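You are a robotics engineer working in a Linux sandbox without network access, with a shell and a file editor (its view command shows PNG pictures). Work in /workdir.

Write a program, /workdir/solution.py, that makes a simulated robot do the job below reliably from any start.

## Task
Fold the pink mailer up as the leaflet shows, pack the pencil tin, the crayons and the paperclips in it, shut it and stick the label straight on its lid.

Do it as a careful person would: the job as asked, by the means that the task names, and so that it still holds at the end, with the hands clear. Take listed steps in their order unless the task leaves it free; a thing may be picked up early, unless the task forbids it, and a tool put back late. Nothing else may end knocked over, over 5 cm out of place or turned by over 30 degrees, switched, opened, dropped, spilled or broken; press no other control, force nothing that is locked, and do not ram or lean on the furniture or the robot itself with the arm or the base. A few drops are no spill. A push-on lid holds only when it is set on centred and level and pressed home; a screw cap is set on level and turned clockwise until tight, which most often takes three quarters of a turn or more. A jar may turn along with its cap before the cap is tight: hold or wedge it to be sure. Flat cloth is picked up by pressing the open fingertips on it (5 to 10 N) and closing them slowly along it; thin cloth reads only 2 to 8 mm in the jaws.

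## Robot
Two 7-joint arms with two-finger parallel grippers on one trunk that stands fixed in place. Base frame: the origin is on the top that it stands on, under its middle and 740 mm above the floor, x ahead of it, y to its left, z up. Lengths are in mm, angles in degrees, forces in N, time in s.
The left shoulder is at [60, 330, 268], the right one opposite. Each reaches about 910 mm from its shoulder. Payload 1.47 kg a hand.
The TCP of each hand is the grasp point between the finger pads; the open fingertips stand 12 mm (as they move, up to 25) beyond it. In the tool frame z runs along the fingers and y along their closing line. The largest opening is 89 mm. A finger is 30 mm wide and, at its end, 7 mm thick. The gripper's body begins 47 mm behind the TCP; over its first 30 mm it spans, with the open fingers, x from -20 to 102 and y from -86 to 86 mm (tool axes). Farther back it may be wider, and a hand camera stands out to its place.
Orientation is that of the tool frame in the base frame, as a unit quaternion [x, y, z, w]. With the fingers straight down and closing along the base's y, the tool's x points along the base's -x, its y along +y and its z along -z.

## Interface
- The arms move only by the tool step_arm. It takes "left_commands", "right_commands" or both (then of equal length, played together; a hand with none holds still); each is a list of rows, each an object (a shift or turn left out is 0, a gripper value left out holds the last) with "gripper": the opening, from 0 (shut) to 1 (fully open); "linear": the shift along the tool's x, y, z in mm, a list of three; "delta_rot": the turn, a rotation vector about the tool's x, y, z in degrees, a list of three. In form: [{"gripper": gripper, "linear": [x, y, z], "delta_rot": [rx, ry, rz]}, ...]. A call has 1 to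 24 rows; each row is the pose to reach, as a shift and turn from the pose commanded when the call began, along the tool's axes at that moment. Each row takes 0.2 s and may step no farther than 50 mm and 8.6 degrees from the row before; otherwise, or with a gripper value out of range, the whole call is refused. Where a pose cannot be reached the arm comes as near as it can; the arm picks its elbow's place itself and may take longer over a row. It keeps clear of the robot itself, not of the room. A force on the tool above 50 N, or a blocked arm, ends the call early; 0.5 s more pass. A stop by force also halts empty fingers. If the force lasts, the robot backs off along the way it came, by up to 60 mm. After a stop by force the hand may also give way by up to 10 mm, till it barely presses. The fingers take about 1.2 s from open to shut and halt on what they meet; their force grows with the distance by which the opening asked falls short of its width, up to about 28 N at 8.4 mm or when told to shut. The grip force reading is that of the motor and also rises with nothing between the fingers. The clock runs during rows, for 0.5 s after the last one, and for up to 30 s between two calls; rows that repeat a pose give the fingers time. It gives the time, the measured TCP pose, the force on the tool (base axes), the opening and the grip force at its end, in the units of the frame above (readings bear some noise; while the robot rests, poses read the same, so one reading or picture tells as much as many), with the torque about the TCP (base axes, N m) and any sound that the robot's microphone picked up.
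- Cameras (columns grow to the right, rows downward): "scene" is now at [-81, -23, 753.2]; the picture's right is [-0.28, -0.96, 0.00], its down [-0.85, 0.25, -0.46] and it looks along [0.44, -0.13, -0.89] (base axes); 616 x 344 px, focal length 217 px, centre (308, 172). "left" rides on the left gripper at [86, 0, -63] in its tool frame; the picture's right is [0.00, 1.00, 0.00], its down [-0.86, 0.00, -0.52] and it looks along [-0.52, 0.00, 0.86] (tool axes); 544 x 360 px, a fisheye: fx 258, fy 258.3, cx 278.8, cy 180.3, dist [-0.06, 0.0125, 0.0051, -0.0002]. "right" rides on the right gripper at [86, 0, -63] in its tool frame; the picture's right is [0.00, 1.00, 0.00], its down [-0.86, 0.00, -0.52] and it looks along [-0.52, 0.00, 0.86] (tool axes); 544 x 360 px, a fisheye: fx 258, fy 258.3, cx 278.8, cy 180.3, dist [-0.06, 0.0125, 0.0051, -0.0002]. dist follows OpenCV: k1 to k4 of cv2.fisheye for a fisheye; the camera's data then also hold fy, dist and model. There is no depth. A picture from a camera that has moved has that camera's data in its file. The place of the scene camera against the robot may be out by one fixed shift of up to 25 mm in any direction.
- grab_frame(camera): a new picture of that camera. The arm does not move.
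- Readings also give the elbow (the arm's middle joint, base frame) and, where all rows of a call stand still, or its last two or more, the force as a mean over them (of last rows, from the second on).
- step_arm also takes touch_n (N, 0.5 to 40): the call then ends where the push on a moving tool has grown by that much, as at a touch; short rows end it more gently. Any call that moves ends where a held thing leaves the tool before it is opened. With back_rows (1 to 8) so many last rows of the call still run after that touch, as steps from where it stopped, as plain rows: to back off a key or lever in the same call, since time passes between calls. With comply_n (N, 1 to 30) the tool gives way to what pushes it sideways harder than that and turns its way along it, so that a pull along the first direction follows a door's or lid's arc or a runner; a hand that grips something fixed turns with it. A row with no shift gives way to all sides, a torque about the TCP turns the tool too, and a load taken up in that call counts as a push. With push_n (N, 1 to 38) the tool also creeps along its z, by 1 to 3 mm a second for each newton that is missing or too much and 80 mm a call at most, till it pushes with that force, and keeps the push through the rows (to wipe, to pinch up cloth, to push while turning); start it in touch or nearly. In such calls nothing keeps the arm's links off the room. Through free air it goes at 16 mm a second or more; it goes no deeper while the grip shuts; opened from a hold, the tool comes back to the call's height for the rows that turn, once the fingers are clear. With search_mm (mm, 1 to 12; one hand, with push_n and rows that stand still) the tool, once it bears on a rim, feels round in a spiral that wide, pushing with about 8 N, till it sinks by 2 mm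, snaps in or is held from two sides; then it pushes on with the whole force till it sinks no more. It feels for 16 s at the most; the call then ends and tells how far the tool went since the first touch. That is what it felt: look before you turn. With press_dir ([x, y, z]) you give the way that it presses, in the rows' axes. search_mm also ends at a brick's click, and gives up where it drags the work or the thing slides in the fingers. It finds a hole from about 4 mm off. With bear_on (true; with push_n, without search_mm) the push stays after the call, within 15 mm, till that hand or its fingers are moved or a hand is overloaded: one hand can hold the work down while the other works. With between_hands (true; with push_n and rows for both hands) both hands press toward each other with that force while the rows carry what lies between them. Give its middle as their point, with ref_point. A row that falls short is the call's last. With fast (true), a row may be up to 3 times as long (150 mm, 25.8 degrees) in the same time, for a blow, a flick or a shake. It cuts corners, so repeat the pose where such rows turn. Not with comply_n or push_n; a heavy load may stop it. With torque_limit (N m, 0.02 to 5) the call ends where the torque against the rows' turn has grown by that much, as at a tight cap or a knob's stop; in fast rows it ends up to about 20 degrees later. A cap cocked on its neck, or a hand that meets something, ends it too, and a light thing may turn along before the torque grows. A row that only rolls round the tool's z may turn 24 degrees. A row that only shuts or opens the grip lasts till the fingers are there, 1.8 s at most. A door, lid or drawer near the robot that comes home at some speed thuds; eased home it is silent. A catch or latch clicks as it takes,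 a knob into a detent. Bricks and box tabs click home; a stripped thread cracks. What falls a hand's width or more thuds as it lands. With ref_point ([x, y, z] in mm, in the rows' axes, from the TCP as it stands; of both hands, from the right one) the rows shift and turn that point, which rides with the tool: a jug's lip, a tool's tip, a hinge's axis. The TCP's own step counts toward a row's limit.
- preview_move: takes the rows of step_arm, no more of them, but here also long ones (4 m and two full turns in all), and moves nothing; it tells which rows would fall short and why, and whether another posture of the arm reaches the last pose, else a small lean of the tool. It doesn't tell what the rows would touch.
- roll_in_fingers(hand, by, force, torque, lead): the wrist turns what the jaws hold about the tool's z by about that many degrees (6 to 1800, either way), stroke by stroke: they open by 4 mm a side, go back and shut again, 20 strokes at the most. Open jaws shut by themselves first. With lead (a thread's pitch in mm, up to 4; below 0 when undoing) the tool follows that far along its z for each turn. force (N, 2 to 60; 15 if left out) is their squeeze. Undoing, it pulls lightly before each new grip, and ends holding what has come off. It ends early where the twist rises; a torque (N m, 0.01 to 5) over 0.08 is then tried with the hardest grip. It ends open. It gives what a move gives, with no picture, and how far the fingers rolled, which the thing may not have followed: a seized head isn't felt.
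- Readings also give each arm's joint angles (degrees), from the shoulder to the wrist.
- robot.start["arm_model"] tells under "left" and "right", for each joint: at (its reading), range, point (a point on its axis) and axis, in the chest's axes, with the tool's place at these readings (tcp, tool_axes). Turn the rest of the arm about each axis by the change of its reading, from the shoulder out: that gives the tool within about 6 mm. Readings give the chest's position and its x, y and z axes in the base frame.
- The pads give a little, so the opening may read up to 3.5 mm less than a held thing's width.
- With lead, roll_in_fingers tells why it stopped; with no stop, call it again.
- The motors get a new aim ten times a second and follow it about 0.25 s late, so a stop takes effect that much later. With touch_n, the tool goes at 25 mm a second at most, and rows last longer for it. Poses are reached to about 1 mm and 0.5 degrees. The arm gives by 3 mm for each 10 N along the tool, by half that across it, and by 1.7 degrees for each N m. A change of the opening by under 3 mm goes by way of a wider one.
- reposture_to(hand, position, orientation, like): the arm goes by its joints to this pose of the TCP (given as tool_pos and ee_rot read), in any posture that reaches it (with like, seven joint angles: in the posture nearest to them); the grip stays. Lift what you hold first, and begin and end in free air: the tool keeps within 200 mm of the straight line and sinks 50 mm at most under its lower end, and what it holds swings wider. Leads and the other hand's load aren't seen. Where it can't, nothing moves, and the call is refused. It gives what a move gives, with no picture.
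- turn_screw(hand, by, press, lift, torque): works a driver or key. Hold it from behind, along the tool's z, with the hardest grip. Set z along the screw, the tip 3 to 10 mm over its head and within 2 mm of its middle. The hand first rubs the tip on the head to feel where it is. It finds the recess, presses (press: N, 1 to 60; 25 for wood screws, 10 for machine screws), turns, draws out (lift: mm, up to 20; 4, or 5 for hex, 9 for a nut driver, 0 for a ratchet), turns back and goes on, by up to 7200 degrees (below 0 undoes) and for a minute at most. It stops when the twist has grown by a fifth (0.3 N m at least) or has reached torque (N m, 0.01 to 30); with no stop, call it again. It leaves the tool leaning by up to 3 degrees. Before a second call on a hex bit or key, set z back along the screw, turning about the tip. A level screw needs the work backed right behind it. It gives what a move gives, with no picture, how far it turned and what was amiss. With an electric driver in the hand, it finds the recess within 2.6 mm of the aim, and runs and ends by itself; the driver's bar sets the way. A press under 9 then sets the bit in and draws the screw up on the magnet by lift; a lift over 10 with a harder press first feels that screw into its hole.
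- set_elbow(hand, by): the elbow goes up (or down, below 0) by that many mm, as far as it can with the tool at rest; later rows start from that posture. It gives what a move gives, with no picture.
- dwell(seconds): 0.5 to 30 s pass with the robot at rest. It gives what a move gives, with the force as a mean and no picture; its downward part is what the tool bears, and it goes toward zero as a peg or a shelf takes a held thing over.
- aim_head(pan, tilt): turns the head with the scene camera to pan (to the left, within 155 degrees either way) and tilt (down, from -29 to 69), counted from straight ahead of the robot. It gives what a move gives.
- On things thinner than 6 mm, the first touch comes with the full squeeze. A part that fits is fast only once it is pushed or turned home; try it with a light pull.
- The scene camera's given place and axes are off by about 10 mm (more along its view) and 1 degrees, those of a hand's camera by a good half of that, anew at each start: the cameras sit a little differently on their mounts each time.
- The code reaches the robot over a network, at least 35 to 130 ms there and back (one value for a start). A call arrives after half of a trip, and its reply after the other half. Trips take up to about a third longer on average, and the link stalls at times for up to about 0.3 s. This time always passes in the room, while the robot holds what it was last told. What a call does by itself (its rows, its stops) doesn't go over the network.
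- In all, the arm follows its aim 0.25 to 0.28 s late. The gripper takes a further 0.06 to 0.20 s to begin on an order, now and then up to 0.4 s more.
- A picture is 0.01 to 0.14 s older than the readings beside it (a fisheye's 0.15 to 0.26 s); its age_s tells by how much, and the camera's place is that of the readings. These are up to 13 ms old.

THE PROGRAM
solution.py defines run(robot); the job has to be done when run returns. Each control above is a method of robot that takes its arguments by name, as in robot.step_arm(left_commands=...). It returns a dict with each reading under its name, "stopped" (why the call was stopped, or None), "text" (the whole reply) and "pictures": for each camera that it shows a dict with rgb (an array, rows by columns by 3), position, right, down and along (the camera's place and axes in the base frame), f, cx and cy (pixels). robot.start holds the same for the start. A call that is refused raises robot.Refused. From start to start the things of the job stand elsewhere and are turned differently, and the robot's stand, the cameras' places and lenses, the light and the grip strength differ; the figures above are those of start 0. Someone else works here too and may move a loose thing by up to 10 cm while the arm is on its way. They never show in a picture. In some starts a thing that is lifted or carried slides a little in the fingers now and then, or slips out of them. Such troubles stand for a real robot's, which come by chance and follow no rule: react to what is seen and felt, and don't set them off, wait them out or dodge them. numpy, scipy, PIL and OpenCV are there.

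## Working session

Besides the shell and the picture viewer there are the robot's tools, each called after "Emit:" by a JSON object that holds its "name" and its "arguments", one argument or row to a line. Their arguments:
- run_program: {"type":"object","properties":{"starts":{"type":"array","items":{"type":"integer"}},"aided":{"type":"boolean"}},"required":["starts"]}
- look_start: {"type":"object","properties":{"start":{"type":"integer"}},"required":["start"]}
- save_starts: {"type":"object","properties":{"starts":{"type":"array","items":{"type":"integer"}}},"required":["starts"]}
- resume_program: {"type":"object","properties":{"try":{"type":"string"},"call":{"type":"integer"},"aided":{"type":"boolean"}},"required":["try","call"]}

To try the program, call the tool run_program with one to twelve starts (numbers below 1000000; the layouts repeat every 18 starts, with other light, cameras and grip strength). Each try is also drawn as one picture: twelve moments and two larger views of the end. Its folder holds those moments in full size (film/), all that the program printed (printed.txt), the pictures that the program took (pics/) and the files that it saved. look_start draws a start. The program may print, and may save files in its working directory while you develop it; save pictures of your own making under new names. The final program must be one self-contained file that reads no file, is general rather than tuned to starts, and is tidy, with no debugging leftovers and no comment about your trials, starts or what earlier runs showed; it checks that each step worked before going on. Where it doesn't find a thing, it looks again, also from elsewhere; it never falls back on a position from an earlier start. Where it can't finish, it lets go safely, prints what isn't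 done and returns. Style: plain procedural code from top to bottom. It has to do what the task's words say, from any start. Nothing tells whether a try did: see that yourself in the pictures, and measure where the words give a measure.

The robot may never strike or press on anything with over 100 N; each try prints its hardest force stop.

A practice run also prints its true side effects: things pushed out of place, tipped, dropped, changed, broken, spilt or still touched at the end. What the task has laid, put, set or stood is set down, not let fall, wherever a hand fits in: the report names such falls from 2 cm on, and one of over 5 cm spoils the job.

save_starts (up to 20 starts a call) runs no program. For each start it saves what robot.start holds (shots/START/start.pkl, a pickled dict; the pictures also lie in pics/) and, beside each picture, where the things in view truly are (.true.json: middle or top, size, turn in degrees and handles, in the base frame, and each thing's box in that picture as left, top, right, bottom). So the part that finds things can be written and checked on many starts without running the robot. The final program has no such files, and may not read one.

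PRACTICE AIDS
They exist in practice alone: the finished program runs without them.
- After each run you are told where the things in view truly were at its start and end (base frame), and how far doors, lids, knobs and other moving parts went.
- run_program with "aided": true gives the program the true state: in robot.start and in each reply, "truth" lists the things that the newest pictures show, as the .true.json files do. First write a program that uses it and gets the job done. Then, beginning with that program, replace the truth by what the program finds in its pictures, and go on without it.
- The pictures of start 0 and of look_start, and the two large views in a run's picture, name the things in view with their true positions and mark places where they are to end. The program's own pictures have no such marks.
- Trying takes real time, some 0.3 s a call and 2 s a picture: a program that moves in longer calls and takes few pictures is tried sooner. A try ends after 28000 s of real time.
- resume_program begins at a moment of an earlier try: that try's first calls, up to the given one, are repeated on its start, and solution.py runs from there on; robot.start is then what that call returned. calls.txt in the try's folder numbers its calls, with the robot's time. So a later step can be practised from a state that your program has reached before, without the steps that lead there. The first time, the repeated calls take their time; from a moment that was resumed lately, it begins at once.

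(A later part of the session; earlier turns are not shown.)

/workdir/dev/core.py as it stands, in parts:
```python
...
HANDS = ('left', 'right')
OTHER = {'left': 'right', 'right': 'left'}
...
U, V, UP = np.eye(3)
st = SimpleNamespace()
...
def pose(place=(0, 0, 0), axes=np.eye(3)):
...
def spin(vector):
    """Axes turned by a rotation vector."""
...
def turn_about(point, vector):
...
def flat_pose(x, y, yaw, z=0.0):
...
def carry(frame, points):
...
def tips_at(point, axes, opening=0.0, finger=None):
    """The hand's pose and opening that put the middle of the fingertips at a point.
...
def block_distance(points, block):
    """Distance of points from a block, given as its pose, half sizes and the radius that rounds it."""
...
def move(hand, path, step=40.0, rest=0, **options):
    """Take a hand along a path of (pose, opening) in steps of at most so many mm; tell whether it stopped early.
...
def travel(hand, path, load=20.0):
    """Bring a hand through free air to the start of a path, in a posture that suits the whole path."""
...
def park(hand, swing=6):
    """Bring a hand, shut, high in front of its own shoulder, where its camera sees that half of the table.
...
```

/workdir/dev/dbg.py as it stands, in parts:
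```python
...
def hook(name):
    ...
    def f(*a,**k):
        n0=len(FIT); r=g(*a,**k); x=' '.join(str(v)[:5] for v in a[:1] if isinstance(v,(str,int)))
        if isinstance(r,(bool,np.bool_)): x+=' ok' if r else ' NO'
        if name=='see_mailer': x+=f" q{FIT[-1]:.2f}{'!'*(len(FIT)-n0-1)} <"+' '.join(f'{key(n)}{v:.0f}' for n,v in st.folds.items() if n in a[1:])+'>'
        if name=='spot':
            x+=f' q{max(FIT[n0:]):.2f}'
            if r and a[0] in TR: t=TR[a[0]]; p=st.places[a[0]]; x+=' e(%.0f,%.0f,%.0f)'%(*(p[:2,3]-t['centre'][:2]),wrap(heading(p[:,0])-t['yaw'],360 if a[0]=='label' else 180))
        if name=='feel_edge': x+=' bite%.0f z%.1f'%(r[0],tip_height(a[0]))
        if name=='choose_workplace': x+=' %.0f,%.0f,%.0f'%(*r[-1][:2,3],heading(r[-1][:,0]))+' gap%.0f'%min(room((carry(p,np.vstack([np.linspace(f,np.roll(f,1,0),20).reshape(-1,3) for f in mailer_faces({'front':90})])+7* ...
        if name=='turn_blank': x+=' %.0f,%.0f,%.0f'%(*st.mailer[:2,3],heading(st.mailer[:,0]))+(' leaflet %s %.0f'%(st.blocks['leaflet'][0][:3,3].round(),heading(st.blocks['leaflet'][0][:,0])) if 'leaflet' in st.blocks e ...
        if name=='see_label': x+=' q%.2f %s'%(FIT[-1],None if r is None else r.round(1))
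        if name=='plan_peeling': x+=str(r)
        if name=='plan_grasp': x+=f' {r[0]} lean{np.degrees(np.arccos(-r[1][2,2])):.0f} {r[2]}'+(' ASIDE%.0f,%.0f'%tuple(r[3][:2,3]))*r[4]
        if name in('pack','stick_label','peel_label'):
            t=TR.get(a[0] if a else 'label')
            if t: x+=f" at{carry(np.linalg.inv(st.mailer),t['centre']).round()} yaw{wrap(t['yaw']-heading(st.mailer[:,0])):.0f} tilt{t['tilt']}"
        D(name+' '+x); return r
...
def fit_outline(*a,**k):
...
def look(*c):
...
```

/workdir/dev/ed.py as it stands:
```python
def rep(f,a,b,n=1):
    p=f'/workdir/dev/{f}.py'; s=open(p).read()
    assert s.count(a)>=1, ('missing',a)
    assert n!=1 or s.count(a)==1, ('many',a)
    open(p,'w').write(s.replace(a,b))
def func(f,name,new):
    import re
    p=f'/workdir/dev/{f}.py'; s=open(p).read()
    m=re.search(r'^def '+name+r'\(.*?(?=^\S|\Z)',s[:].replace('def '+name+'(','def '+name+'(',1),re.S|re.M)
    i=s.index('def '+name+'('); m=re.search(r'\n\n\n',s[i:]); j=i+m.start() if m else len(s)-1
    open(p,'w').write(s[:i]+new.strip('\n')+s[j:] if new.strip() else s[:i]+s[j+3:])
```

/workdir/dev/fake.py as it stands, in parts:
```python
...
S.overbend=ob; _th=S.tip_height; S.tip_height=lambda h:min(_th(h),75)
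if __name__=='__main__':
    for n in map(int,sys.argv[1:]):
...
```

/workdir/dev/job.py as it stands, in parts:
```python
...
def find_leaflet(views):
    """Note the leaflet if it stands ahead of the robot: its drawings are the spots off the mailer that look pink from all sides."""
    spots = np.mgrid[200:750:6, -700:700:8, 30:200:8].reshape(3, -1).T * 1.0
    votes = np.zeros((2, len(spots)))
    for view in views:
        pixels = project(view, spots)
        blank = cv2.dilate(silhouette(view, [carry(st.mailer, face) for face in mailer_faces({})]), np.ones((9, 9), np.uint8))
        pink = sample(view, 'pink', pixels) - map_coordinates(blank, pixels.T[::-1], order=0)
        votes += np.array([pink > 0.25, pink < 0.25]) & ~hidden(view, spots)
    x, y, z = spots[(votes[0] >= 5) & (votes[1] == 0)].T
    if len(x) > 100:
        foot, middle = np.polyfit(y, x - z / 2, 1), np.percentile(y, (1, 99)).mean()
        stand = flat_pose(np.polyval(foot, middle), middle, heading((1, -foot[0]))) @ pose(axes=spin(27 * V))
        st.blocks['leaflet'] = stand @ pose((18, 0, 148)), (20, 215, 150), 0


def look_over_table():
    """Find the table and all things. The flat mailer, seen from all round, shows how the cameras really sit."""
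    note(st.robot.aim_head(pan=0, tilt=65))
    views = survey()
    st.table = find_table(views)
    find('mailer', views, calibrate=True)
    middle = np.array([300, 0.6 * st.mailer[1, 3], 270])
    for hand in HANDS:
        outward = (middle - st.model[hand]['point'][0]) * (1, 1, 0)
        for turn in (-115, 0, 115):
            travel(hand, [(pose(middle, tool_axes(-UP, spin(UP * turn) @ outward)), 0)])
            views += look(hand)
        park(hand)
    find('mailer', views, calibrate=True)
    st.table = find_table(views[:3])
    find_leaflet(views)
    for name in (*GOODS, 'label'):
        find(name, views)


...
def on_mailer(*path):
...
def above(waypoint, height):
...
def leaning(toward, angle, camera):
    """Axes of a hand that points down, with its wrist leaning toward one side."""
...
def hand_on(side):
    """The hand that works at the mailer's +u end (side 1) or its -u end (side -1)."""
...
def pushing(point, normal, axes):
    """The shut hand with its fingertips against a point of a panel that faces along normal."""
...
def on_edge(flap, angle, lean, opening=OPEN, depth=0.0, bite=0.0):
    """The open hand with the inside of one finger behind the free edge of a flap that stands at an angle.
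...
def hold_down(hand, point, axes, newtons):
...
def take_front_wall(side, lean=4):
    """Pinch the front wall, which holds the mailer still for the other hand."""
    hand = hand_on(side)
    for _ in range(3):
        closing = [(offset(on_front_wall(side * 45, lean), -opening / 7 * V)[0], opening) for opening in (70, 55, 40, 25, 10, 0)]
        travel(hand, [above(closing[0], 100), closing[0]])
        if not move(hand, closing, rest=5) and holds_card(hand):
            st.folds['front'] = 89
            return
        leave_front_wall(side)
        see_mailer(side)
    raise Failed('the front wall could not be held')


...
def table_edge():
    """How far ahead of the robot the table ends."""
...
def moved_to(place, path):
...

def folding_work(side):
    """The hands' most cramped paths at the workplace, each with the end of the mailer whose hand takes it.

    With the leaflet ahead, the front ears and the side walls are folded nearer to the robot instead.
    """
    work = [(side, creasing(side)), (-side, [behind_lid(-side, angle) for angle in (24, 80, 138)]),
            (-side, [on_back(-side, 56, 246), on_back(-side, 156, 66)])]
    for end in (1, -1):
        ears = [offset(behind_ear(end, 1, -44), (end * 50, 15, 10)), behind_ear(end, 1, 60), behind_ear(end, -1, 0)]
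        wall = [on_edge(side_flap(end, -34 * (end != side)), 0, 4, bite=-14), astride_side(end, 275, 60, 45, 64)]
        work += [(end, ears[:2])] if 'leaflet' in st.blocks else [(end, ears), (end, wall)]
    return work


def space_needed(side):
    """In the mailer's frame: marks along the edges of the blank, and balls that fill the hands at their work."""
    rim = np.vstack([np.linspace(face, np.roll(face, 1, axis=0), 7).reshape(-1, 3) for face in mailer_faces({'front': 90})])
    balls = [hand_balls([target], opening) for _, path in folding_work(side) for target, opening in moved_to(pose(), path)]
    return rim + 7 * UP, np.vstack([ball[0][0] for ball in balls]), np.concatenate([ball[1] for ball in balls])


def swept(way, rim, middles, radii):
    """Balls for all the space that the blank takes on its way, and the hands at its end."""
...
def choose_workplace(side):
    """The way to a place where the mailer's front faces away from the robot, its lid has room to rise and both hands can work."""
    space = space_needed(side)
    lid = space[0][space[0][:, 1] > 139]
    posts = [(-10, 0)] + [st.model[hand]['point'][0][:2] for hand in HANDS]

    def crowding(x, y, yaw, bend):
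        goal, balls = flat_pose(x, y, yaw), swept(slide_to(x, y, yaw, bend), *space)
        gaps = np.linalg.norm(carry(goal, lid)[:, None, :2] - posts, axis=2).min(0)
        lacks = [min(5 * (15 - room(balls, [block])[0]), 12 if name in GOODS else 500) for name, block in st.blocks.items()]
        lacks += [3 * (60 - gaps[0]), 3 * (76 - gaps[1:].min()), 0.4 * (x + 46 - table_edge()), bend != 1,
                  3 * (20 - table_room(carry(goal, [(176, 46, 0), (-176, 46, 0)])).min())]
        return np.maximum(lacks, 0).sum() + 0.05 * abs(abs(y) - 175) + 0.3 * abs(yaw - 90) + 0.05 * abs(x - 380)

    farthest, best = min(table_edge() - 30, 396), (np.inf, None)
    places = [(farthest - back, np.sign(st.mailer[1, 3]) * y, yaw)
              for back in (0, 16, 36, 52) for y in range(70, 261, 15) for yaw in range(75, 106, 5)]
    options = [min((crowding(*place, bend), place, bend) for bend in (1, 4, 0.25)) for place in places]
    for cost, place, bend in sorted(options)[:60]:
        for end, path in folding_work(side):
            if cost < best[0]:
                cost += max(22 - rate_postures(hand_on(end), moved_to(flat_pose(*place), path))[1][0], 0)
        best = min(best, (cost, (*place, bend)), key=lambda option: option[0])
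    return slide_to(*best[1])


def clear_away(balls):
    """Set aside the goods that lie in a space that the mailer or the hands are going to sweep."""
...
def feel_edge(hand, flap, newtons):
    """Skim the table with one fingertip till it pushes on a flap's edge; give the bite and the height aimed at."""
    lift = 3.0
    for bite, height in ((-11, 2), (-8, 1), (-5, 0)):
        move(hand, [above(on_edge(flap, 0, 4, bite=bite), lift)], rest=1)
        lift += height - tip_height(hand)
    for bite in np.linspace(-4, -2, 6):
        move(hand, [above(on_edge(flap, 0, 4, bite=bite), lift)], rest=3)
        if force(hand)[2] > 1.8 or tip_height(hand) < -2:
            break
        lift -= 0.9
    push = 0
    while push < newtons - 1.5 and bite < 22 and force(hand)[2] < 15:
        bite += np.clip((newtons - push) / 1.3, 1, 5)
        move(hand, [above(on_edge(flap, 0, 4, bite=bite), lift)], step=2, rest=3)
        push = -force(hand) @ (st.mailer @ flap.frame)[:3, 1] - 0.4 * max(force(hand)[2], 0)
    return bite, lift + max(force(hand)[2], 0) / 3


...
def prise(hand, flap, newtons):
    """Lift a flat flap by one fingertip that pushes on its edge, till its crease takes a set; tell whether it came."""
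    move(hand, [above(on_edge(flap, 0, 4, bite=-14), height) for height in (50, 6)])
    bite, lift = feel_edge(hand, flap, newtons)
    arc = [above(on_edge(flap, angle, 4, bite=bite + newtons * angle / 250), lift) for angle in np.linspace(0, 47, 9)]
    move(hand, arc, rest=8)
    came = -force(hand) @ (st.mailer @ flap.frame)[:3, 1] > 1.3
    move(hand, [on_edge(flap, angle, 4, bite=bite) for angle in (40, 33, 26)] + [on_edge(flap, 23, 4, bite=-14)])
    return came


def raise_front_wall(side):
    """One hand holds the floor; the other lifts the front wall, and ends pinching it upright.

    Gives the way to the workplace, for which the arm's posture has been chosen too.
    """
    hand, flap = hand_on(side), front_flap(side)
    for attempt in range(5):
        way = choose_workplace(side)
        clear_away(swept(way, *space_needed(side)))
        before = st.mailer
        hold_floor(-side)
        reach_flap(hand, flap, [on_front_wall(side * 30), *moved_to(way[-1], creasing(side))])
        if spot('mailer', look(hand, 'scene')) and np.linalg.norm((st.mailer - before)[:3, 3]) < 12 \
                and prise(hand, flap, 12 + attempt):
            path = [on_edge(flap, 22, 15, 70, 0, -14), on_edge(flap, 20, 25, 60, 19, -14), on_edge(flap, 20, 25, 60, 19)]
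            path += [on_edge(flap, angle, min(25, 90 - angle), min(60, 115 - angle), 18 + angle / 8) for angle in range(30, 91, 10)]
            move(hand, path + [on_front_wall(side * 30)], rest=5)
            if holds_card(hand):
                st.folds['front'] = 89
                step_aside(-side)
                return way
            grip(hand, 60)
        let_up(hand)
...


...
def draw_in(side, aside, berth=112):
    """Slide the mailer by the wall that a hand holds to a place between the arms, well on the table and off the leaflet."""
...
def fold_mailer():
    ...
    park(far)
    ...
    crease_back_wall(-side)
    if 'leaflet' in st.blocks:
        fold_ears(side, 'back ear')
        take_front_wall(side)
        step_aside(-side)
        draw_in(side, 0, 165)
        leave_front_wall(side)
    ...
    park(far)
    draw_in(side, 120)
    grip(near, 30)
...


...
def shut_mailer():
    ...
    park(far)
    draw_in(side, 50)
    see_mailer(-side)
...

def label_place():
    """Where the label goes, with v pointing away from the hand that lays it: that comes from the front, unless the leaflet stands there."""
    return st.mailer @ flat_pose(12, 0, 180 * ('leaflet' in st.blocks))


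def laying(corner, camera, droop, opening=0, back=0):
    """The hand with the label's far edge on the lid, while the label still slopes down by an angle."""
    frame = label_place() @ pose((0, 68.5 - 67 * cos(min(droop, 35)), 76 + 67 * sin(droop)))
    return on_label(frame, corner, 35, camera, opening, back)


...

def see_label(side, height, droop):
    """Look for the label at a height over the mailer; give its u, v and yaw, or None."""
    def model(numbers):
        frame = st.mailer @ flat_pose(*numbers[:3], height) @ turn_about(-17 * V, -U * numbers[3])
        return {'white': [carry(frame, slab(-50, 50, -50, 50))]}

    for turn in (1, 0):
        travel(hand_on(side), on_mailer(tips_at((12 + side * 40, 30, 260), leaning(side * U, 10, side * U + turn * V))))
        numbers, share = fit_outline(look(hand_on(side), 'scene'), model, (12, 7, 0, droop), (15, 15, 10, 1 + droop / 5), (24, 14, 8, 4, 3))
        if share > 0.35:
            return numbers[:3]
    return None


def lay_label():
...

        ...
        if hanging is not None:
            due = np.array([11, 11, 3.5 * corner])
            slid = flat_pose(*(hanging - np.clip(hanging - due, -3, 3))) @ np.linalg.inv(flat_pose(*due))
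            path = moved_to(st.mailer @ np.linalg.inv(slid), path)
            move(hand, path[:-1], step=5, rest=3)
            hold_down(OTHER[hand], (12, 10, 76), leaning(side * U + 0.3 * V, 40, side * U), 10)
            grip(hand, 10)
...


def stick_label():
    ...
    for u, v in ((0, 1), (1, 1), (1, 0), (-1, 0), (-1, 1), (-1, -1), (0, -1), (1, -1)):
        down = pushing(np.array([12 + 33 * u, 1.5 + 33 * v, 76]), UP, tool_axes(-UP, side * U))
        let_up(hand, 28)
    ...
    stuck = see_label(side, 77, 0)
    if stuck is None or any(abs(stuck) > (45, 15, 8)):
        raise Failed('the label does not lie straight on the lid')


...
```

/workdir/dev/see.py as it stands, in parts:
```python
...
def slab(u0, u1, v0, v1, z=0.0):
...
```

```bash
cd /workdir; cat > /tmp/e.py <<'E'
import sys; sys.path.insert(0,'dev')
from ed import *
rep('job',"pose((18, 0, 148))","pose((15, 0, 148))")
func('job','label_place','''def label_place():
    """Where the label goes, in the mailer's frame. It is laid from its -v side: the mailer's front, unless the leaflet stands there."""
    return flat_pose(12, 0, 180 * ('leaflet' in st.blocks))
''')
rep('job',"frame = label_place() @ pose((0, 68.5","frame = st.mailer @ label_place() @ pose((0, 68.5")
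func('job','see_label','''def see_label(side, height, droop):
    """Look for the label at a height over its place; give its u, v and yaw from there, or None."""
    def model(numbers):
        frame = st.mailer @ label_place() @ flat_pose(*numbers[:3], height) @ turn_about(-17 * V, -U * numbers[3])
        return {'white': [carry(frame, slab(-50, 50, -50, 50))]}

    hand, beyond = hand_on(side), label_place()[:3, 1]
    for camera in (side * U + beyond, side * U):
        travel(hand, on_mailer(tips_at(carry(label_place(), (0, 30, 260)) + side * 40 * U, leaning(side * U, 10, camera))))
        numbers, share = fit_outline(look(hand, 'scene'), model, (0, 7, 0, droop), (15, 15, 10, 1 + droop / 5), (24, 14, 8, 4, 3))
        if share > 0.35:
            return numbers[:3]
    return None
''')
rep('job','''            due = np.array([11, 11, 3.5 * corner])''','''            due = np.array([-1, 11, 3.5 * corner])''')
rep('job',"moved_to(st.mailer @ np.linalg.inv(slid), path)","moved_to(st.mailer @ place @ np.linalg.inv(place @ slid), path)")
rep('job',"hold_down(OTHER[hand], (12, 10, 76), leaning(side * U + 0.3 * V, 40, side * U), 10)","hold_down(OTHER[hand], carry(place, (0, 10, 76)), leaning(side * U + 0.3 * place[:3, 1], 40, side * U), 10)")
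rep('job','''    for _ in range(3):
        for hand in HANDS:
            park(hand)
''','''    place = label_place()
    for _ in range(3):
        for hand in HANDS:
            park(hand)
''')
rep('job',"pushing(np.array([12 + 33 * u, 1.5 + 33 * v, 76]), UP","pushing(carry(label_place(), (33 * u, 1.5 + 33 * v, 76)), UP")
rep('job',"(45, 15, 8)","(35, 15, 8)")
rep('fake','''if __name__=='__main__':''','''def fl(v):
    if n==15: st.blocks['leaflet']=S.pose((452,-125,0),S.spin(S.V*26.6))@S.pose((20,0,148)),np.array((20,210,148)),0
S.find_leaflet=fl; _pb=S.pin_blank; Y=[8,90]
def pb():
    r=_pb(); y=Y.pop(0); T['pink mailer']=dict(centre=r[1]-55*S.spin(S.UP*y)@S.V,yaw=y); return r
S.pin_blank=pb
if __name__=='__main__':''')
E
python /tmp/e.py; ./b core see job dbg; ./f 15 0 1 2 3 4 5 7 8 9 10 12 13 14 16 17 | sed -E 's/(cra|pap|pen):[a-z0-9-]* //g; s/fold_ears_at:[0-9]*[LR]=1[0-9] //g' | cut -c1-600
```

```text
00:31:40
0 choose_workplace -1 380,-115,95 gap39 fold_ears_at:1284L=-0f ASIDEpapr[ 276. -480.] carry_over:1553R=25f  | robot@crease_back_wall:1257L=11 | end 719
1 choose_workplace -1 380,-160,90 gap-7 ASIDEpapr[ 354. -525.]  | | end 712
2 choose_workplace -1 380,-160,90 gap24 hold_down<break_long_creases:1216L=0  | arm@hold_down<break_long_creases:1216L=-15 | end 695
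3 choose_workplace 1 380,160,90 gap68 ASIDEcral[ 258. -219.] carry_over:1553L=27f  | | end 725
4 choose_workplace 1 380,160,90 gap5 ASIDEcrar[ 326. -193.] reach_flap<raise_front_wall:1188L=18  | | end 722
5 choose_workplace -1 380,-115,95 gap-8 ASIDEpapr[ 249. -588.] fold_ears_at:1284L=-0f  | robot@crease_back_wall:1257L=11 feeder@raise_side:1306L=2 | end 722
7 choose_workplace 1 396,115,90 gap11 fold_ears_at:1284R=8 fold_ears_at:1284L=22f ASIDEpenl[ 200. -170.]  | | end 751
8 choose_workplace -1 348,-115,95 gap34 reach_flap<raise_front_wall:1188R=17 crease_back_wall:1256L=10 fold_ears_at:1284L=-10f fold_ears_at:1284R=20f ASIDEcrar[ 292. -464.] fold_wing:1612R=12  | robot@raise_back_wall:1241L=1 robot@crease_back_wall:1256L=1 robot@crease_back_wall:1257L=-6 miss@crease_back_wall:1263L=-84 | end 730
9 choose_workplace 1 396,100,95 gap-8 ASIDEcral[ 313. -298.] fold_ears_at:1284L=8f  | arm@hold_down<break_long_creases:1216R=8 miss@leave_front_wall:1007L=-699 miss@leave_front_wall:1008L=-694 miss@hold_down<hold_flap:973L=-640 | end 744
10 choose_workplace 1 380,160,90 gap-8 ASIDEcrar[ 295. -446.] ASIDEpenl[ 205. -145.]  | | end 752
12 choose_workplace 1 380,160,90 gap16  | | end 722
13 choose_workplace 1 380,160,90 gap-8 ASIDEpapl[ 265. -314.] reach_flap<raise_front_wall:1188L=18 ASIDEpenl[ 232. -206.]  | | end 750
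14 choose_workplace -1 380,-160,90 gap22 reach_flap<raise_front_wall:1188R=18  | miss@step_aside:985L=-3 | end 692
15 choose_workplace -1 344,-100,95 gap-8 ASIDEpenl[364. 266.] reach_flap<raise_front_wall:1188R=14 crease_back_wall:1256L=16 fold_ears_at:1284L=-9f fold_ears_at:1284R=1 hold_down<hold_flap:973R=21f reach_flap<raise_side:1303R=19f  peel_label:1741R=17f | robot@raise_back_wall:1241L=-3 robot@crease_back_wall:1256L=8 robot@crease_back_wall:1257L=1 feeder@push_in_ear:1274R=6 feeder@push_in_ear:1275R=3 robot@peel_label:1741R=3 robot@peel_label:1742R=5 | end 876
16 choose_workplace -1 348,-100,100 gap-8 ASIDEpapr[ 313. -507.] reach_flap<raise_front_wall:1188R=17 crease_back_wall:1256L=7 fold_ears_at:1284L=-15f fold_wing:1612R=12  | robot@raise_back_wall:1241L=-4 robot@crease_back_wall:1256L=-3 robot@crease_back_wall:1257L=-9 miss@crease_back_wall:1263L=-136 robot@push_in_ear:1274L=4 | end 735
17 choose_workplace 1 396,175,95 gap16  | | end 720
```

Emit:
{"name": "run_program", "arguments": {
  "starts": [87,69,94,88],
  "aided": true
}}

```text
start 87: the program ran to its end; ended at 766 s after 407 calls; force stops 53, the hardest at 85 N; side effects: none; picture: runs/069_start87/film.png
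truly, at the start (base frame, mm): pink mailer middle [113.0, -151.0, 2.0], turned -93.0 degrees; pencil tin middle [323.0, 153.0, 8.0], turned 153.0 degrees; pink mailer inside top [117.0, -151.0, 3.0], turned -93.0 degrees; crayons middle [169.0, 237.0, 9.0], turned -62.0 degrees; paperclips middle [69.0, 216.0, 8.0], turned 121.0 degrees; label middle [289.0, -464.0, 75.0], turned -87.0 degrees; leaflet middle [549.0, -125.0, 133.0], turned -91.0 degrees; pink mailer tuck flap middle [410.0, -167.0, 2.0], turned to -0.0 degrees (shut 90.0, open 0.0); label feeder middle [322.0, -463.0, 38.0], turned -87.0 degrees; pink mailer right lid wing middle [307.0, -287.0, 2.0], turned to 0.0 degrees (shut 90.0, open 0.0); pink mailer left lid wing middle [321.0, -37.0, 2.0], turned to 0.0 degrees (shut 90.0, open 0.0); pink mailer lid middle [314.0, -162.0, 2.0], turned to -0.0 degrees (shut 90.0, open 0.0); pink mailer left back ear middle [221.0, -23.0, 2.0], turned to 0.0 degrees (shut 90.0, open 0.0); pink mailer right back ear middle [206.0, -290.0, 2.0], turned to 0.0 degrees (shut 90.0, open 0.0); pink mailer back wall middle [215.0, -156.0, 2.0], turned to -0.0 degrees (shut 90.0, open 0.0); pink mailer left inner wall middle [126.0, 76.0, 2.0], turned to 0.0 degrees (shut 90.0, open 0.0)
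truly, at the end (base frame, mm): pink mailer middle [285.0, -83.0, 2.0], turned 80.0 degrees; pencil tin middle [333.0, 206.0, 8.0], turned 171.0 degrees; pink mailer inside top [281.0, -82.0, 3.0], turned 80.0 degrees; crayons middle [169.0, 237.0, 9.0], turned -62.0 degrees; paperclips middle [69.0, 216.0, 8.0], turned 121.0 degrees; label middle [289.0, -464.0, 75.0], turned -87.0 degrees; pink mailer tuck flap middle [215.0, -71.0, 235.0], turned to -0.4 degrees (shut 90.0, open 0.0); pink mailer lid middle [218.0, -71.0, 139.0], turned to -0.0 degrees (shut 90.0, open 0.0); pink mailer front wall middle [354.0, -94.0, 38.0], turned to 80.1 degrees (shut 90.0, open 0.0); pink mailer left lid wing middle [197.0, -195.0, 139.0], turned to 0.1 degrees (shut 90.0, open 0.0); pink mailer left front ear middle [308.0, -196.0, 42.0], turned to 84.6 degrees (shut 90.0, open 0.0); pink mailer left inner wall middle [255.0, -260.0, 91.0], turned to 12.8 degrees (shut 90.0, open 0.0); pink mailer left back ear middle [232.0, -181.0, 38.0], turned to 88.9 degrees (shut 90.0, open 0.0); pink mailer left wall top middle [257.0, -248.0, 52.0], turned to 22.1 degrees (shut 90.0, open 0.0); pink mailer left outer wall middle [262.0, -218.0, 25.0], turned to 39.4 degrees (shut 90.0, open 0.0); pink mailer back wall middle [221.0, -72.0, 39.0], turned to 88.5 degrees (shut 90.0, open 0.0)
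truly, parts that move: pink mailer tuck flap turns from 90 (shut) to 0 (open) degrees: -0 at the start, -0.7 to 1 on the way, -0.4 at the end; pink mailer right lid wing turns from 90 (shut) to 0 (open) degrees: 0 at the start, 0 to 3.2 on the way, 0.6 at the end; pink mailer left lid wing turns from 90 (shut) to 0 (open) degrees: 0 at the start, 0 to 0.1 on the way, 0.1 at the end; pink mailer lid turns from 90 (shut) to 0 (open) degrees: -0 at the start, -13 to 6.3 on the way, -0 at the end; pink mailer left back ear turns from 90 (shut) to 0 (open) degrees: 0 at the start, -72.6 to 155.4 on the way, 88.9 at the end; pink mailer right back ear turns from 90 (shut) to 0 (open) degrees: 0 at the start, -72.6 to 162.5 on the way, 94.4 at the end; pink mailer back wall turns from 90 (shut) to 0 (open) degrees: -0 at the start, -0 to 160.5 on the way, 88.5 at the end; pink mailer left inner wall turns from 90 (shut) to 0 (open) degrees: 0 at the start, 0 to 28.3 on the way, 12.8 at the end
Stopped: a side wall could not be raised. Not done: folding the mailer, packing it, shutting it, sticking the label on.

start 69: the program ran to its end; ended at 733 s after 405 calls; force stops 51, the hardest at 67 N; side effects: none; picture: runs/069_start69/film.png
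truly, at the start (base frame, mm): pink mailer middle [113.0, -151.0, 2.0], turned -93.0 degrees; pencil tin middle [323.0, 153.0, 8.0], turned 153.0 degrees; pink mailer inside top [117.0, -151.0, 3.0], turned -93.0 degrees; crayons middle [169.0, 237.0, 9.0], turned -62.0 degrees; paperclips middle [69.0, 216.0, 8.0], turned 121.0 degrees; label middle [289.0, -464.0, 75.0], turned -87.0 degrees; pink mailer right lid wing middle [307.0, -287.0, 2.0], turned to 0.0 degrees (shut 90.0, open 0.0); leaflet middle [549.0, -125.0, 133.0], turned -91.0 degrees; pink mailer left lid wing middle [321.0, -37.0, 2.0], turned to 0.0 degrees (shut 90.0, open 0.0); pink mailer tuck flap middle [410.0, -167.0, 2.0], turned to -0.0 degrees (shut 90.0, open 0.0); pink mailer lid middle [314.0, -162.0, 2.0], turned to -0.0 degrees (shut 90.0, open 0.0); label feeder middle [322.0, -463.0, 38.0], turned -87.0 degrees; pink mailer right back ear middle [206.0, -290.0, 2.0], turned to 0.0 degrees (shut 90.0, open 0.0); pink mailer left back ear middle [221.0, -23.0, 2.0], turned to 0.0 degrees (shut 90.0, open 0.0); pink mailer back wall middle [215.0, -156.0, 2.0], turned to -0.0 degrees (shut 90.0, open 0.0); pink mailer left inner wall middle [126.0, 76.0, 2.0], turned to 0.0 degrees (shut 90.0, open 0.0)
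truly, at the end (base frame, mm): pink mailer middle [280.0, -101.0, 2.0], turned 82.0 degrees; pencil tin middle [361.0, 183.0, 8.0], turned 166.0 degrees; pink mailer inside top [276.0, -100.0, 3.0], turned 82.0 degrees; crayons middle [169.0, 237.0, 9.0], turned -62.0 degrees; paperclips middle [69.0, 216.0, 8.0], turned 121.0 degrees; label middle [289.0, -464.0, 75.0], turned -87.0 degrees; pink mailer tuck flap middle [203.0, -90.0, 235.0], turned to -5.7 degrees (shut 90.0, open 0.0); pink mailer lid middle [211.0, -91.0, 139.0], turned to -0.1 degrees (shut 90.0, open 0.0); pink mailer front wall middle [350.0, -111.0, 38.0], turned to 80.5 degrees (shut 90.0, open 0.0); pink mailer left front ear middle [306.0, -213.0, 42.0], turned to 85.3 degrees (shut 90.0, open 0.0); pink mailer left lid wing middle [193.0, -215.0, 139.0], turned to 0.1 degrees (shut 90.0, open 0.0); pink mailer left inner wall middle [255.0, -279.0, 95.0], turned to 15.5 degrees (shut 90.0, open 0.0); pink mailer left wall top middle [257.0, -261.0, 60.0], turned to 1.0 degrees (shut 90.0, open 0.0); pink mailer left back ear middle [229.0, -200.0, 39.0], turned to 89.6 degrees (shut 90.0, open 0.0); pink mailer left outer wall middle [261.0, -233.0, 29.0], turned to 47.6 degrees (shut 90.0, open 0.0); pink mailer back wall middle [215.0, -92.0, 39.0], turned to 87.4 degrees (shut 90.0, open 0.0)
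truly, parts that move: pink mailer right lid wing turns from 90 (shut) to 0 (open) degrees: 0 at the start, 0 to 3.5 on the way, 0.6 at the end; pink mailer left lid wing turns from 90 (shut) to 0 (open) degrees: 0 at the start, 0 to 0.1 on the way, 0.1 at the end; pink mailer tuck flap turns from 90 (shut) to 0 (open) degrees: -0 at the start, -5.9 to -0 on the way, -5.7 at the end; pink mailer lid turns from 90 (shut) to 0 (open) degrees: -0 at the start, -13.2 to 6.6 on the way, -0.1 at the end; pink mailer right back ear turns from 90 (shut) to 0 (open) degrees: 0 at the start, -73.7 to 158.6 on the way, 91.8 at the end; pink mailer left back ear turns from 90 (shut) to 0 (open) degrees: 0 at the start, -73.7 to 157.1 on the way, 89.6 at the end; pink mailer back wall turns from 90 (shut) to 0 (open) degrees: -0 at the start, -0 to 160.8 on the way, 87.4 at the end; pink mailer left inner wall turns from 90 (shut) to 0 (open) degrees: 0 at the start, 0 to 35.8 on the way, 15.5 at the end
Stopped: a side wall could not be raised. Not done: folding the mailer, packing it, shutting it, sticking the label on.

start 94: the program ran to its end; ended at 925 s after 531 calls; force stops 0; side effects: none; picture: runs/069_start94/film.png
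truly, at the start (base frame, mm): pink mailer middle [289.0, 190.0, 2.0], turned 61.0 degrees; pencil tin middle [89.0, -86.0, 8.0], turned 82.0 degrees; pink mailer inside top [285.0, 192.0, 3.0], turned 61.0 degrees; crayons middle [286.0, -124.0, 9.0], turned 153.0 degrees; paperclips middle [244.0, -292.0, 8.0], turned -160.0 degrees; label middle [146.0, 538.0, 75.0], turned 68.0 degrees; pink mailer right inner wall middle [397.0, 389.0, 2.0], turned to 0.0 degrees (shut 90.0, open 0.0); pink mailer front wall middle [377.0, 141.0, 2.0], turned to 0.0 degrees (shut 90.0, open 0.0); pink mailer right wall top middle [378.0, 354.0, 2.0], turned to 0.0 degrees (shut 90.0, open 0.0); pink mailer left front ear middle [312.0, 24.0, 2.0], turned to -0.0 degrees (shut 90.0, open 0.0); pink mailer right outer wall middle [358.0, 318.0, 2.0], turned to -0.0 degrees (shut 90.0, open 0.0); pink mailer right back ear middle [265.0, 355.0, 2.0], turned to 0.0 degrees (shut 90.0, open 0.0); pink mailer right front ear middle [441.0, 260.0, 2.0], turned to -0.0 degrees (shut 90.0, open 0.0); pink mailer left outer wall middle [219.0, 62.0, 2.0], turned to -0.0 degrees (shut 90.0, open 0.0); pink mailer right lid wing middle [171.0, 397.0, 2.0], turned to 0.0 degrees (shut 90.0, open 0.0); pink mailer left wall top middle [199.0, 26.0, 2.0], turned to 0.0 degrees (shut 90.0, open 0.0)
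truly, at the end (base frame, mm): label middle [358.0, 56.0, 76.0], turned 93.0 degrees; pink mailer right wall top middle [352.0, 152.0, 77.0], turned to 81.3 degrees (shut 90.0, open 0.0); pink mailer right outer wall middle [351.0, 155.0, 39.0], turned to 89.7 degrees (shut 90.0, open 0.0); pink mailer right inner wall middle [352.0, 148.0, 41.0], turned to 98.1 degrees (shut 90.0, open 0.0); pink mailer right lid wing middle [352.0, 139.0, 46.0], turned to 99.4 degrees (shut 90.0, open 0.0); pink mailer left wall top middle [367.0, -58.0, 77.0], turned to 81.9 degrees (shut 90.0, open 0.0); pink mailer lid middle [359.0, 47.0, 74.0], turned to 91.1 degrees (shut 90.0, open 0.0); pink mailer left outer wall middle [367.0, -62.0, 39.0], turned to 89.7 degrees (shut 90.0, open 0.0); pink mailer left inner wall middle [367.0, -54.0, 41.0], turned to 97.5 degrees (shut 90.0, open 0.0); pink mailer front wall middle [424.0, 51.0, 39.0], turned to 89.2 degrees (shut 90.0, open 0.0); pink mailer tuck flap middle [421.0, 51.0, 38.0], turned to 88.6 degrees (shut 90.0, open 0.0)
truly, parts that move: pink mailer right inner wall turns from 90 (shut) to 0 (open) degrees: 0 at the start, 0 to 108.1 on the way, 98.1 at the end; pink mailer front wall turns from 90 (shut) to 0 (open) degrees: 0 at the start, 0 to 138.4 on the way, 89.2 at the end; pink mailer right wall top turns from 90 (shut) to 0 (open) degrees: 0 at the start, 0 to 99.3 on the way, 81.3 at the end; pink mailer left front ear turns from 90 (shut) to 0 (open) degrees: -0 at the start, -5.4 to 149.3 on the way, 89.6 at the end; pink mailer right outer wall turns from 90 (shut) to 0 (open) degrees: -0 at the start, -0.1 to 93.7 on the way, 89.7 at the end; pink mailer right back ear turns from 90 (shut) to 0 (open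) degrees: 0 at the start, -73 to 159.7 on the way, 89.6 at the end; pink mailer right front ear turns from 90 (shut) to 0 (open) degrees: -0 at the start, -5.4 to 146.3 on the way, 89.6 at the end; pink mailer left outer wall turns from 90 (shut) to 0 (open) degrees: -0 at the start, -0.2 to 90.3 on the way, 89.7 at the end
The mailer is folded, packed, shut and labelled.

start 88: the program ran to its end; ended at 935 s after 518 calls; force stops 0; side effects: none; picture: runs/069_start88/film.png
truly, at the start (base frame, mm): pink mailer middle [246.0, -178.0, 2.0], turned 75.0 degrees; pencil tin middle [188.0, -563.0, 8.0], turned 171.0 degrees; pink mailer inside top [242.0, -177.0, 3.0], turned 75.0 degrees; crayons middle [101.0, -664.0, 9.0], turned 150.0 degrees; paperclips middle [313.0, -427.0, 8.0], turned -11.0 degrees; label middle [23.0, 141.0, 75.0], turned 54.0 degrees; pink mailer right front ear middle [378.0, -75.0, 2.0], turned to -0.0 degrees (shut 90.0, open 0.0); pink mailer right outer wall middle [284.0, -37.0, 2.0], turned to -0.0 degrees (shut 90.0, open 0.0); pink mailer right wall top middle [295.0, 2.0, 2.0], turned to 0.0 degrees (shut 90.0, open 0.0); pink mailer right inner wall middle [306.0, 41.0, 2.0], turned to 0.0 degrees (shut 90.0, open 0.0); pink mailer front wall middle [344.0, -205.0, 2.0], turned to 0.0 degrees (shut 90.0, open 0.0); pink mailer right back ear middle [184.0, -23.0, 2.0], turned to 0.0 degrees (shut 90.0, open 0.0); pink mailer back wall middle [148.0, -151.0, 2.0], turned to -0.0 degrees (shut 90.0, open 0.0); pink mailer left front ear middle [307.0, -334.0, 2.0], turned to -0.0 degrees (shut 90.0, open 0.0)
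truly, at the end (base frame, mm): label middle [315.0, -37.0, 76.0], turned 85.0 degrees; pink mailer left wall top middle [305.0, -153.0, 77.0], turned to 85.9 degrees (shut 90.0, open 0.0); pink mailer left outer wall middle [305.0, -156.0, 39.0], turned to 89.7 degrees (shut 90.0, open 0.0); pink mailer left inner wall middle [306.0, -149.0, 40.0], turned to 93.6 degrees (shut 90.0, open 0.0); pink mailer left lid wing middle [305.0, -140.0, 46.0], turned to 99.7 degrees (shut 90.0, open 0.0); pink mailer right wall top middle [321.0, 57.0, 77.0], turned to 82.1 degrees (shut 90.0, open 0.0); pink mailer lid middle [313.0, -48.0, 74.0], turned to 91.1 degrees (shut 90.0, open 0.0); pink mailer front wall middle [378.0, -53.0, 39.0], turned to 89.2 degrees (shut 90.0, open 0.0); pink mailer right outer wall middle [321.0, 60.0, 39.0], turned to 89.7 degrees (shut 90.0, open 0.0); pink mailer right inner wall middle [321.0, 53.0, 40.0], turned to 97.3 degrees (shut 90.0, open 0.0)
truly, parts that move: pink mailer right front ear turns from 90 (shut) to 0 (open) degrees: -0 at the start, -5.6 to 145.9 on the way, 89.6 at the end; pink mailer right outer wall turns from 90 (shut) to 0 (open) degrees: -0 at the start, -0.2 to 90.3 on the way, 89.7 at the end; pink mailer right wall top turns from 90 (shut) to 0 (open) degrees: 0 at the start, 0 to 82.1 on the way, 82.1 at the end; pink mailer right inner wall turns from 90 (shut) to 0 (open) degrees: 0 at the start, 0 to 99.1 on the way, 97.3 at the end; pink mailer front wall turns from 90 (shut) to 0 (open) degrees: 0 at the start, 0 to 138.5 on the way, 89.2 at the end; pink mailer right back ear turns from 90 (shut) to 0 (open) degrees: 0 at the start, -74.5 to 162.2 on the way, 89.6 at the end; pink mailer back wall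 turns from 90 (shut) to 0 (open) degrees: -0 at the start, -0 to 161.1 on the way, 91 at the end; pink mailer left front ear turns from 90 (shut) to 0 (open) degrees: -0 at the start, -5.6 to 152.1 on the way, 89.6 at the end
The mailer is folded, packed, shut and labelled.
```

```bash
cd /workdir; sed -E 's/stopped//; s/the force on the tool passed its limit at//; s/\(the readings.*//' runs/069_start69/out.txt | grep -v "overbend\|spot [cpl]" | cut -c1-130 | head -62
```

```text
#9 14s spot maile ok q0.96 d(2,3,0.1)  
#29 48s spot maile ok q0.97 d(0,0,0.2)  
#49 100s spot maile ok q0.95 d(0,-0,0.0)  
#68 136s spot maile ok q0.86 d(-0,0,0.2)  
#68 136s turn_blank  158,-131,81 leaflet [ 537. -132.  125.] -0 d(-0,0,0.2)  
#68 136s choose_workplace -1 344,-100,95 gap-8 d(-0,0,0.2)  
#68 136s plan_grasp penci left lean12 66 ASIDE370,263 d(-0,0,0.2)  
#91 169s spot maile ok q0.86 d(-0,0,0.2)  
#99 182s spot maile ok q0.83 d(-1,-0,0.1)  L[2.4,1.5,30.9]
#107 194s feel_edge right bite6 z0.9 d(-1,-0,0.1)  L[2.2,1.2,30.6] R[-1.3,-12.3,-0.1]
#109 199s prise right ok d(-1,1,0.1) F21 L[2.3,3.2,30.7]
#113 208s raise_front_wall -1 d(-1,-0,-0.1) F89 
#115 216s move_to_workplace -1 d(-1,-0,0.0)  
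#146 274s see_mailer 1 q0.85 <b8> d(-0,2,0.2) F80 L-3 -fe-1 +fe-1 R[1.6,-0.0,29.1]
#159 296s see_mailer 1 q0.75 <b64> d(1,2,0.2) B63 L7 T-5 R[-4.8,-1.8,31.0]
#177 334s see_mailer 1 q0.79 <b102> d(0,-1,0.3) F73 B100 L-13 -be-40 +be-74 R[-3.5,-2.6,31.4]
#191 360s see_mailer 1 q0.75 <b83> d(-0,-1,0.1) +be92 R[-2.3,-2.9,29.1]
#191 360s fold_ears_at 1 d(-0,-1,0.1)  R[-2.3,-2.9,29.1]
#208 395s see_mailer -1 q0.76 <b79> d(1,-0,-0.0) -be90 L[1.3,1.5,30.1]
#208 395s fold_ears_at -1 d(1,-0,-0.0)  L[1.3,1.5,30.1]
#211 403s take_front_wall -1 d(0,0,-0.1) F90 L[1.3,1.7,30.1] R[-1.3,1.2,2.1]
#224 418s see_mailer -1 q0.87 <> d(0,2,-0.1) F80 
#238 445s see_mailer 1 q0.76 <b79> d(0,-1,0.5) +fe87 R[-1.1,-0.4,30.4]
#238 445s fold_ears_at 1 d(0,-1,0.5)  R[-1.1,-0.4,30.4]
#254 477s see_mailer -1 q0.73 <b78> d(0,0,-0.2) -fe86 L[0.7,1.4,28.6]
#254 477s fold_ears_at -1 d(0,0,-0.2)  L[0.7,1.4,28.6]
#266 497s feel_edge right bite6 z-0.0 d(-0,0,-0.1)  L[1.0,1.5,28.7] R[-8.1,0.0,3.7]
#268 503s prise right ok d(0,1,-0.3) -i15 L[1.3,1.6,28.2]
#279 523s see_mailer -1 q0.76 <-o51> d(-0,2,-0.5) -t1 -i16 L[1.3,1.2,31.2]
#279 523s raise_side -1 d(-0,2,-0.5)  L[1.3,1.2,31.2]
#282 531s take_front_wall -1 d(-0,2,-0.4) F89 -o49 L[1.6,0.9,31.0] R[0.5,2.2,2.1]
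  #289 STOP  in row 2 (left hand):  55 N 
  #290 STOP  in row 2 (left hand):  62 N 
  #291 STOP  in row 3 (left hand):  61 N 
  #292 STOP  in row 12 (left hand):  51 N 
  #293 STOP  in row 12 (left hand):  55 N 
  #294 STOP  in row 13 (left hand):  55 N 
  #295 STOP  in row 13 (left hand):  53 N 
  #296 STOP  in row 12 (left hand):  52 N 
  #297 STOP  in row 13 (left hand):  52 N 
#297 561s feel_edge left bite25 z8.0 d(-21,0,-0.6) B84 L[2.1,1.2,10.0]
  #298 STOP  in row 3 (left hand):  54 N 
#299 564s prise left NO d(-26,0,-0.4)  
#307 571s see_mailer 1 q0.88 <+o1> d(1,2,0.1)  
  #313 STOP  in row 2 (left hand):  67 N 
  #314 STOP  in row 2 (left hand):  50 N 
  #315 STOP  in row 13 (left hand):  51 N 
  #316 STOP  in row 13 (left hand):  56 N 
  #317 STOP  in row 13 (left hand):  56 N 
  #318 STOP  in row 13 (left hand):  54 N 
  #319 STOP  in row 14 (left hand):  55 N 
  #320 STOP  in row 13 (left hand):  52 N 
#320 600s feel_edge left bite25 z9.4 d(-24,1,0.0)  L[2.5,-0.2,11.7]
  #321 STOP  in row 3 (left hand):  54 N 
#322 603s prise left NO d(-27,1,0.0)  
#330 611s see_mailer 1 q0.88 <+o2> d(0,2,0.5)  
  #335 STOP  in row 2 (left hand):  58 N 
  #336 STOP  in row 2 (left hand):  57 N 
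  #337 STOP  in row 3 (left hand):  55 N 
  #338 STOP  in row 12 (left hand):  53 N 
  #339 STOP  in row 11 (left hand):  53 N 
  #340 STOP  in row 12 (left hand):  56 N 
```

```bash
cd /workdir; cat > /tmp/e.py <<'E'
import sys; sys.path.insert(0,'dev')
from ed import *
rep('job','''def folding_work(side):
    """The hands' most cramped paths at the workplace, each with the end of the mailer whose hand takes it.

    With the leaflet ahead, the front ears and the side walls are folded nearer to the robot instead.
    """''','''def inner_place(side, aside=0, berth=165):
    """A place for the mailer between the arms, well on the table and so far from the leaflet."""
    ahead = min(table_edge() - 70, 360)
    while leaflet_ahead() and block_distance(np.array([ahead, side * aside, 0]), st.blocks['leaflet']) < berth:
        ahead -= 2
    return flat_pose(ahead, side * aside, 90 + side * 4)


def folding_work(side, whole=True):
    """The hands' most cramped paths in folding, each with the end of the mailer whose hand takes it.

    Short of the whole work, the front ears and the side walls are left out.
    """''')
rep('job',"work += [(end, ears[:2])] if 'leaflet' in st.blocks else [(end, ears), (end, wall)]","work += [(end, ears), (end, wall)] if whole else [(end, ears[:2])]")
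rep('job',"def space_needed(side):","def space_needed(work):")
rep('job',"for _, path in folding_work(side) for target","for _, path in work for target")
rep('job',"    space = space_needed(side)\n","    work = folding_work(side, whole=not leaflet_ahead())\n    space = space_needed(work)\n")
rep('job',"        for end, path in folding_work(side):","        for end, path in work:")
rep('job',"clear_away(swept(way, *space_needed(side)))","clear_away(swept(way + leaflet_ahead() * [inner_place(side)], *space_needed(folding_work(side))))")
func('job','draw_in','''def draw_in(side, place):
    """Slide the mailer to a place by the wall that a hand holds."""
    move(hand_on(side), moved_to(place, [(st.aim[hand_on(side)], 0)]), step=12)
    st.mailer = place
''')
rep('job',"draw_in(side, 0, 165)","draw_in(side, inner_place(side))")
rep('job',"draw_in(side, 120)","draw_in(side, inner_place(side, 120, 112))")
rep('job',"draw_in(side, 50)","draw_in(side, inner_place(side, 50, 112))")
rep('job',"    if 'leaflet' in st.blocks:\n        fold_ears","    if leaflet_ahead():\n        fold_ears")
rep('job',"180 * ('leaflet' in st.blocks)","180 * leaflet_ahead()")
rep('job','''def look_over_table():''','''def leaflet_ahead():
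    return 'leaflet' in st.blocks


def look_over_table():''')
rep('job','''    move(hand, [above(on_edge(flap, 0, 4, bite=-14), height) for height in (50, 6)])
    bite, lift''','''    move(hand, [above(on_edge(flap, 0, 4, bite=-14), 30)])
    if move(hand, [above(on_edge(flap, 0, 4, bite=-14), 6)], touch_n=10):
        return False
    bite, lift''')
rep('job','''        move(hand, [above(on_edge(flap, 0, 4, bite=bite), lift)], step=2, rest=3)
''','''        if move(hand, [above(on_edge(flap, 0, 4, bite=bite), lift)], step=2, rest=3):
            break
''')
E
python /tmp/e.py; ./b core see job dbg; ./f 15 4 | sed -E 's/fold_ears_at:[0-9]*[LR]=1[0-9] //g' | cut -c1-700;  sed -E 's/stopped//; s/the force on the tool passed its limit at//; s/\(the readings.*//' runs/069_start87/out.txt | grep -m4 -B1 "STOP\|EXTRA\|REFUS" | cut -c1-130
```

```text
00:59:06
4 choose_workplace 1 380,160,90 gap5 cra:rlean12cam-27 ASIDEcrar[ 326. -193.] reach_flap<raise_front_wall:1204L=18 cra:rlean12cam-27 pap:rlean28cam20 pen:rlean2cam82  | | end 724
15 choose_workplace -1 344,-100,95 gap-8 cra:rlean12cam-40 ASIDEcrar[464. 185.] pap:rlean19cam-59 ASIDEpapr[260. 326.] pen:llean12cam-27 ASIDEpenl[433. 344.] reach_flap<raise_front_wall:1204R=14 crease_back_wall:1272L=16 fold_ears_at:1300L=-9f fold_ears_at:1300R=1 hold_down<hold_flap:977R=21f reach_flap<raise_side:1319R=19f cra:llean12cam118 pap:rlean12cam-59 ASIDEpapr[260. 246.] pap:rlean12cam121 pen:llean12cam153 ASIDEpenl[447. 422.] pen:llean12cam153  peel_label:1753R=17f | robot@raise_back_wall:1257L=-3 robot@crease_back_wall:1272L=8 robot@crease_back_wall:1273L=1 feeder@push_in_ear:1290R=6 feeder@push_in_ear:1291R=3 robot@peel_label:1753R=3 robot@peel_label:1754R=5 | end 958
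#49 103s spot maile ok q0.95 d(0,1,-0.1)  
  #55 STOP  in row 3 (left hand):  50 N 
--
#148 283s see_mailer 1 q0.80 <b15> d(1,2,0.2) F80 B14 -fe-1 +fe-1 R[1.4,0.5,28.6]
  #151 EXTRA {'left hand out of reach, approached as far as the arm can': "row 3 (row 3: the arm would meet the robot's body; shor
--
#279 542s take_front_wall -1 d(0,1,-0.3) F89 -o41 L[0.5,1.4,29.0] R[0.7,3.2,1.3]
  #286 STOP  in row 2 (left hand):  59 N 
  #287 STOP  in row 2 (left hand):  52 N 
```

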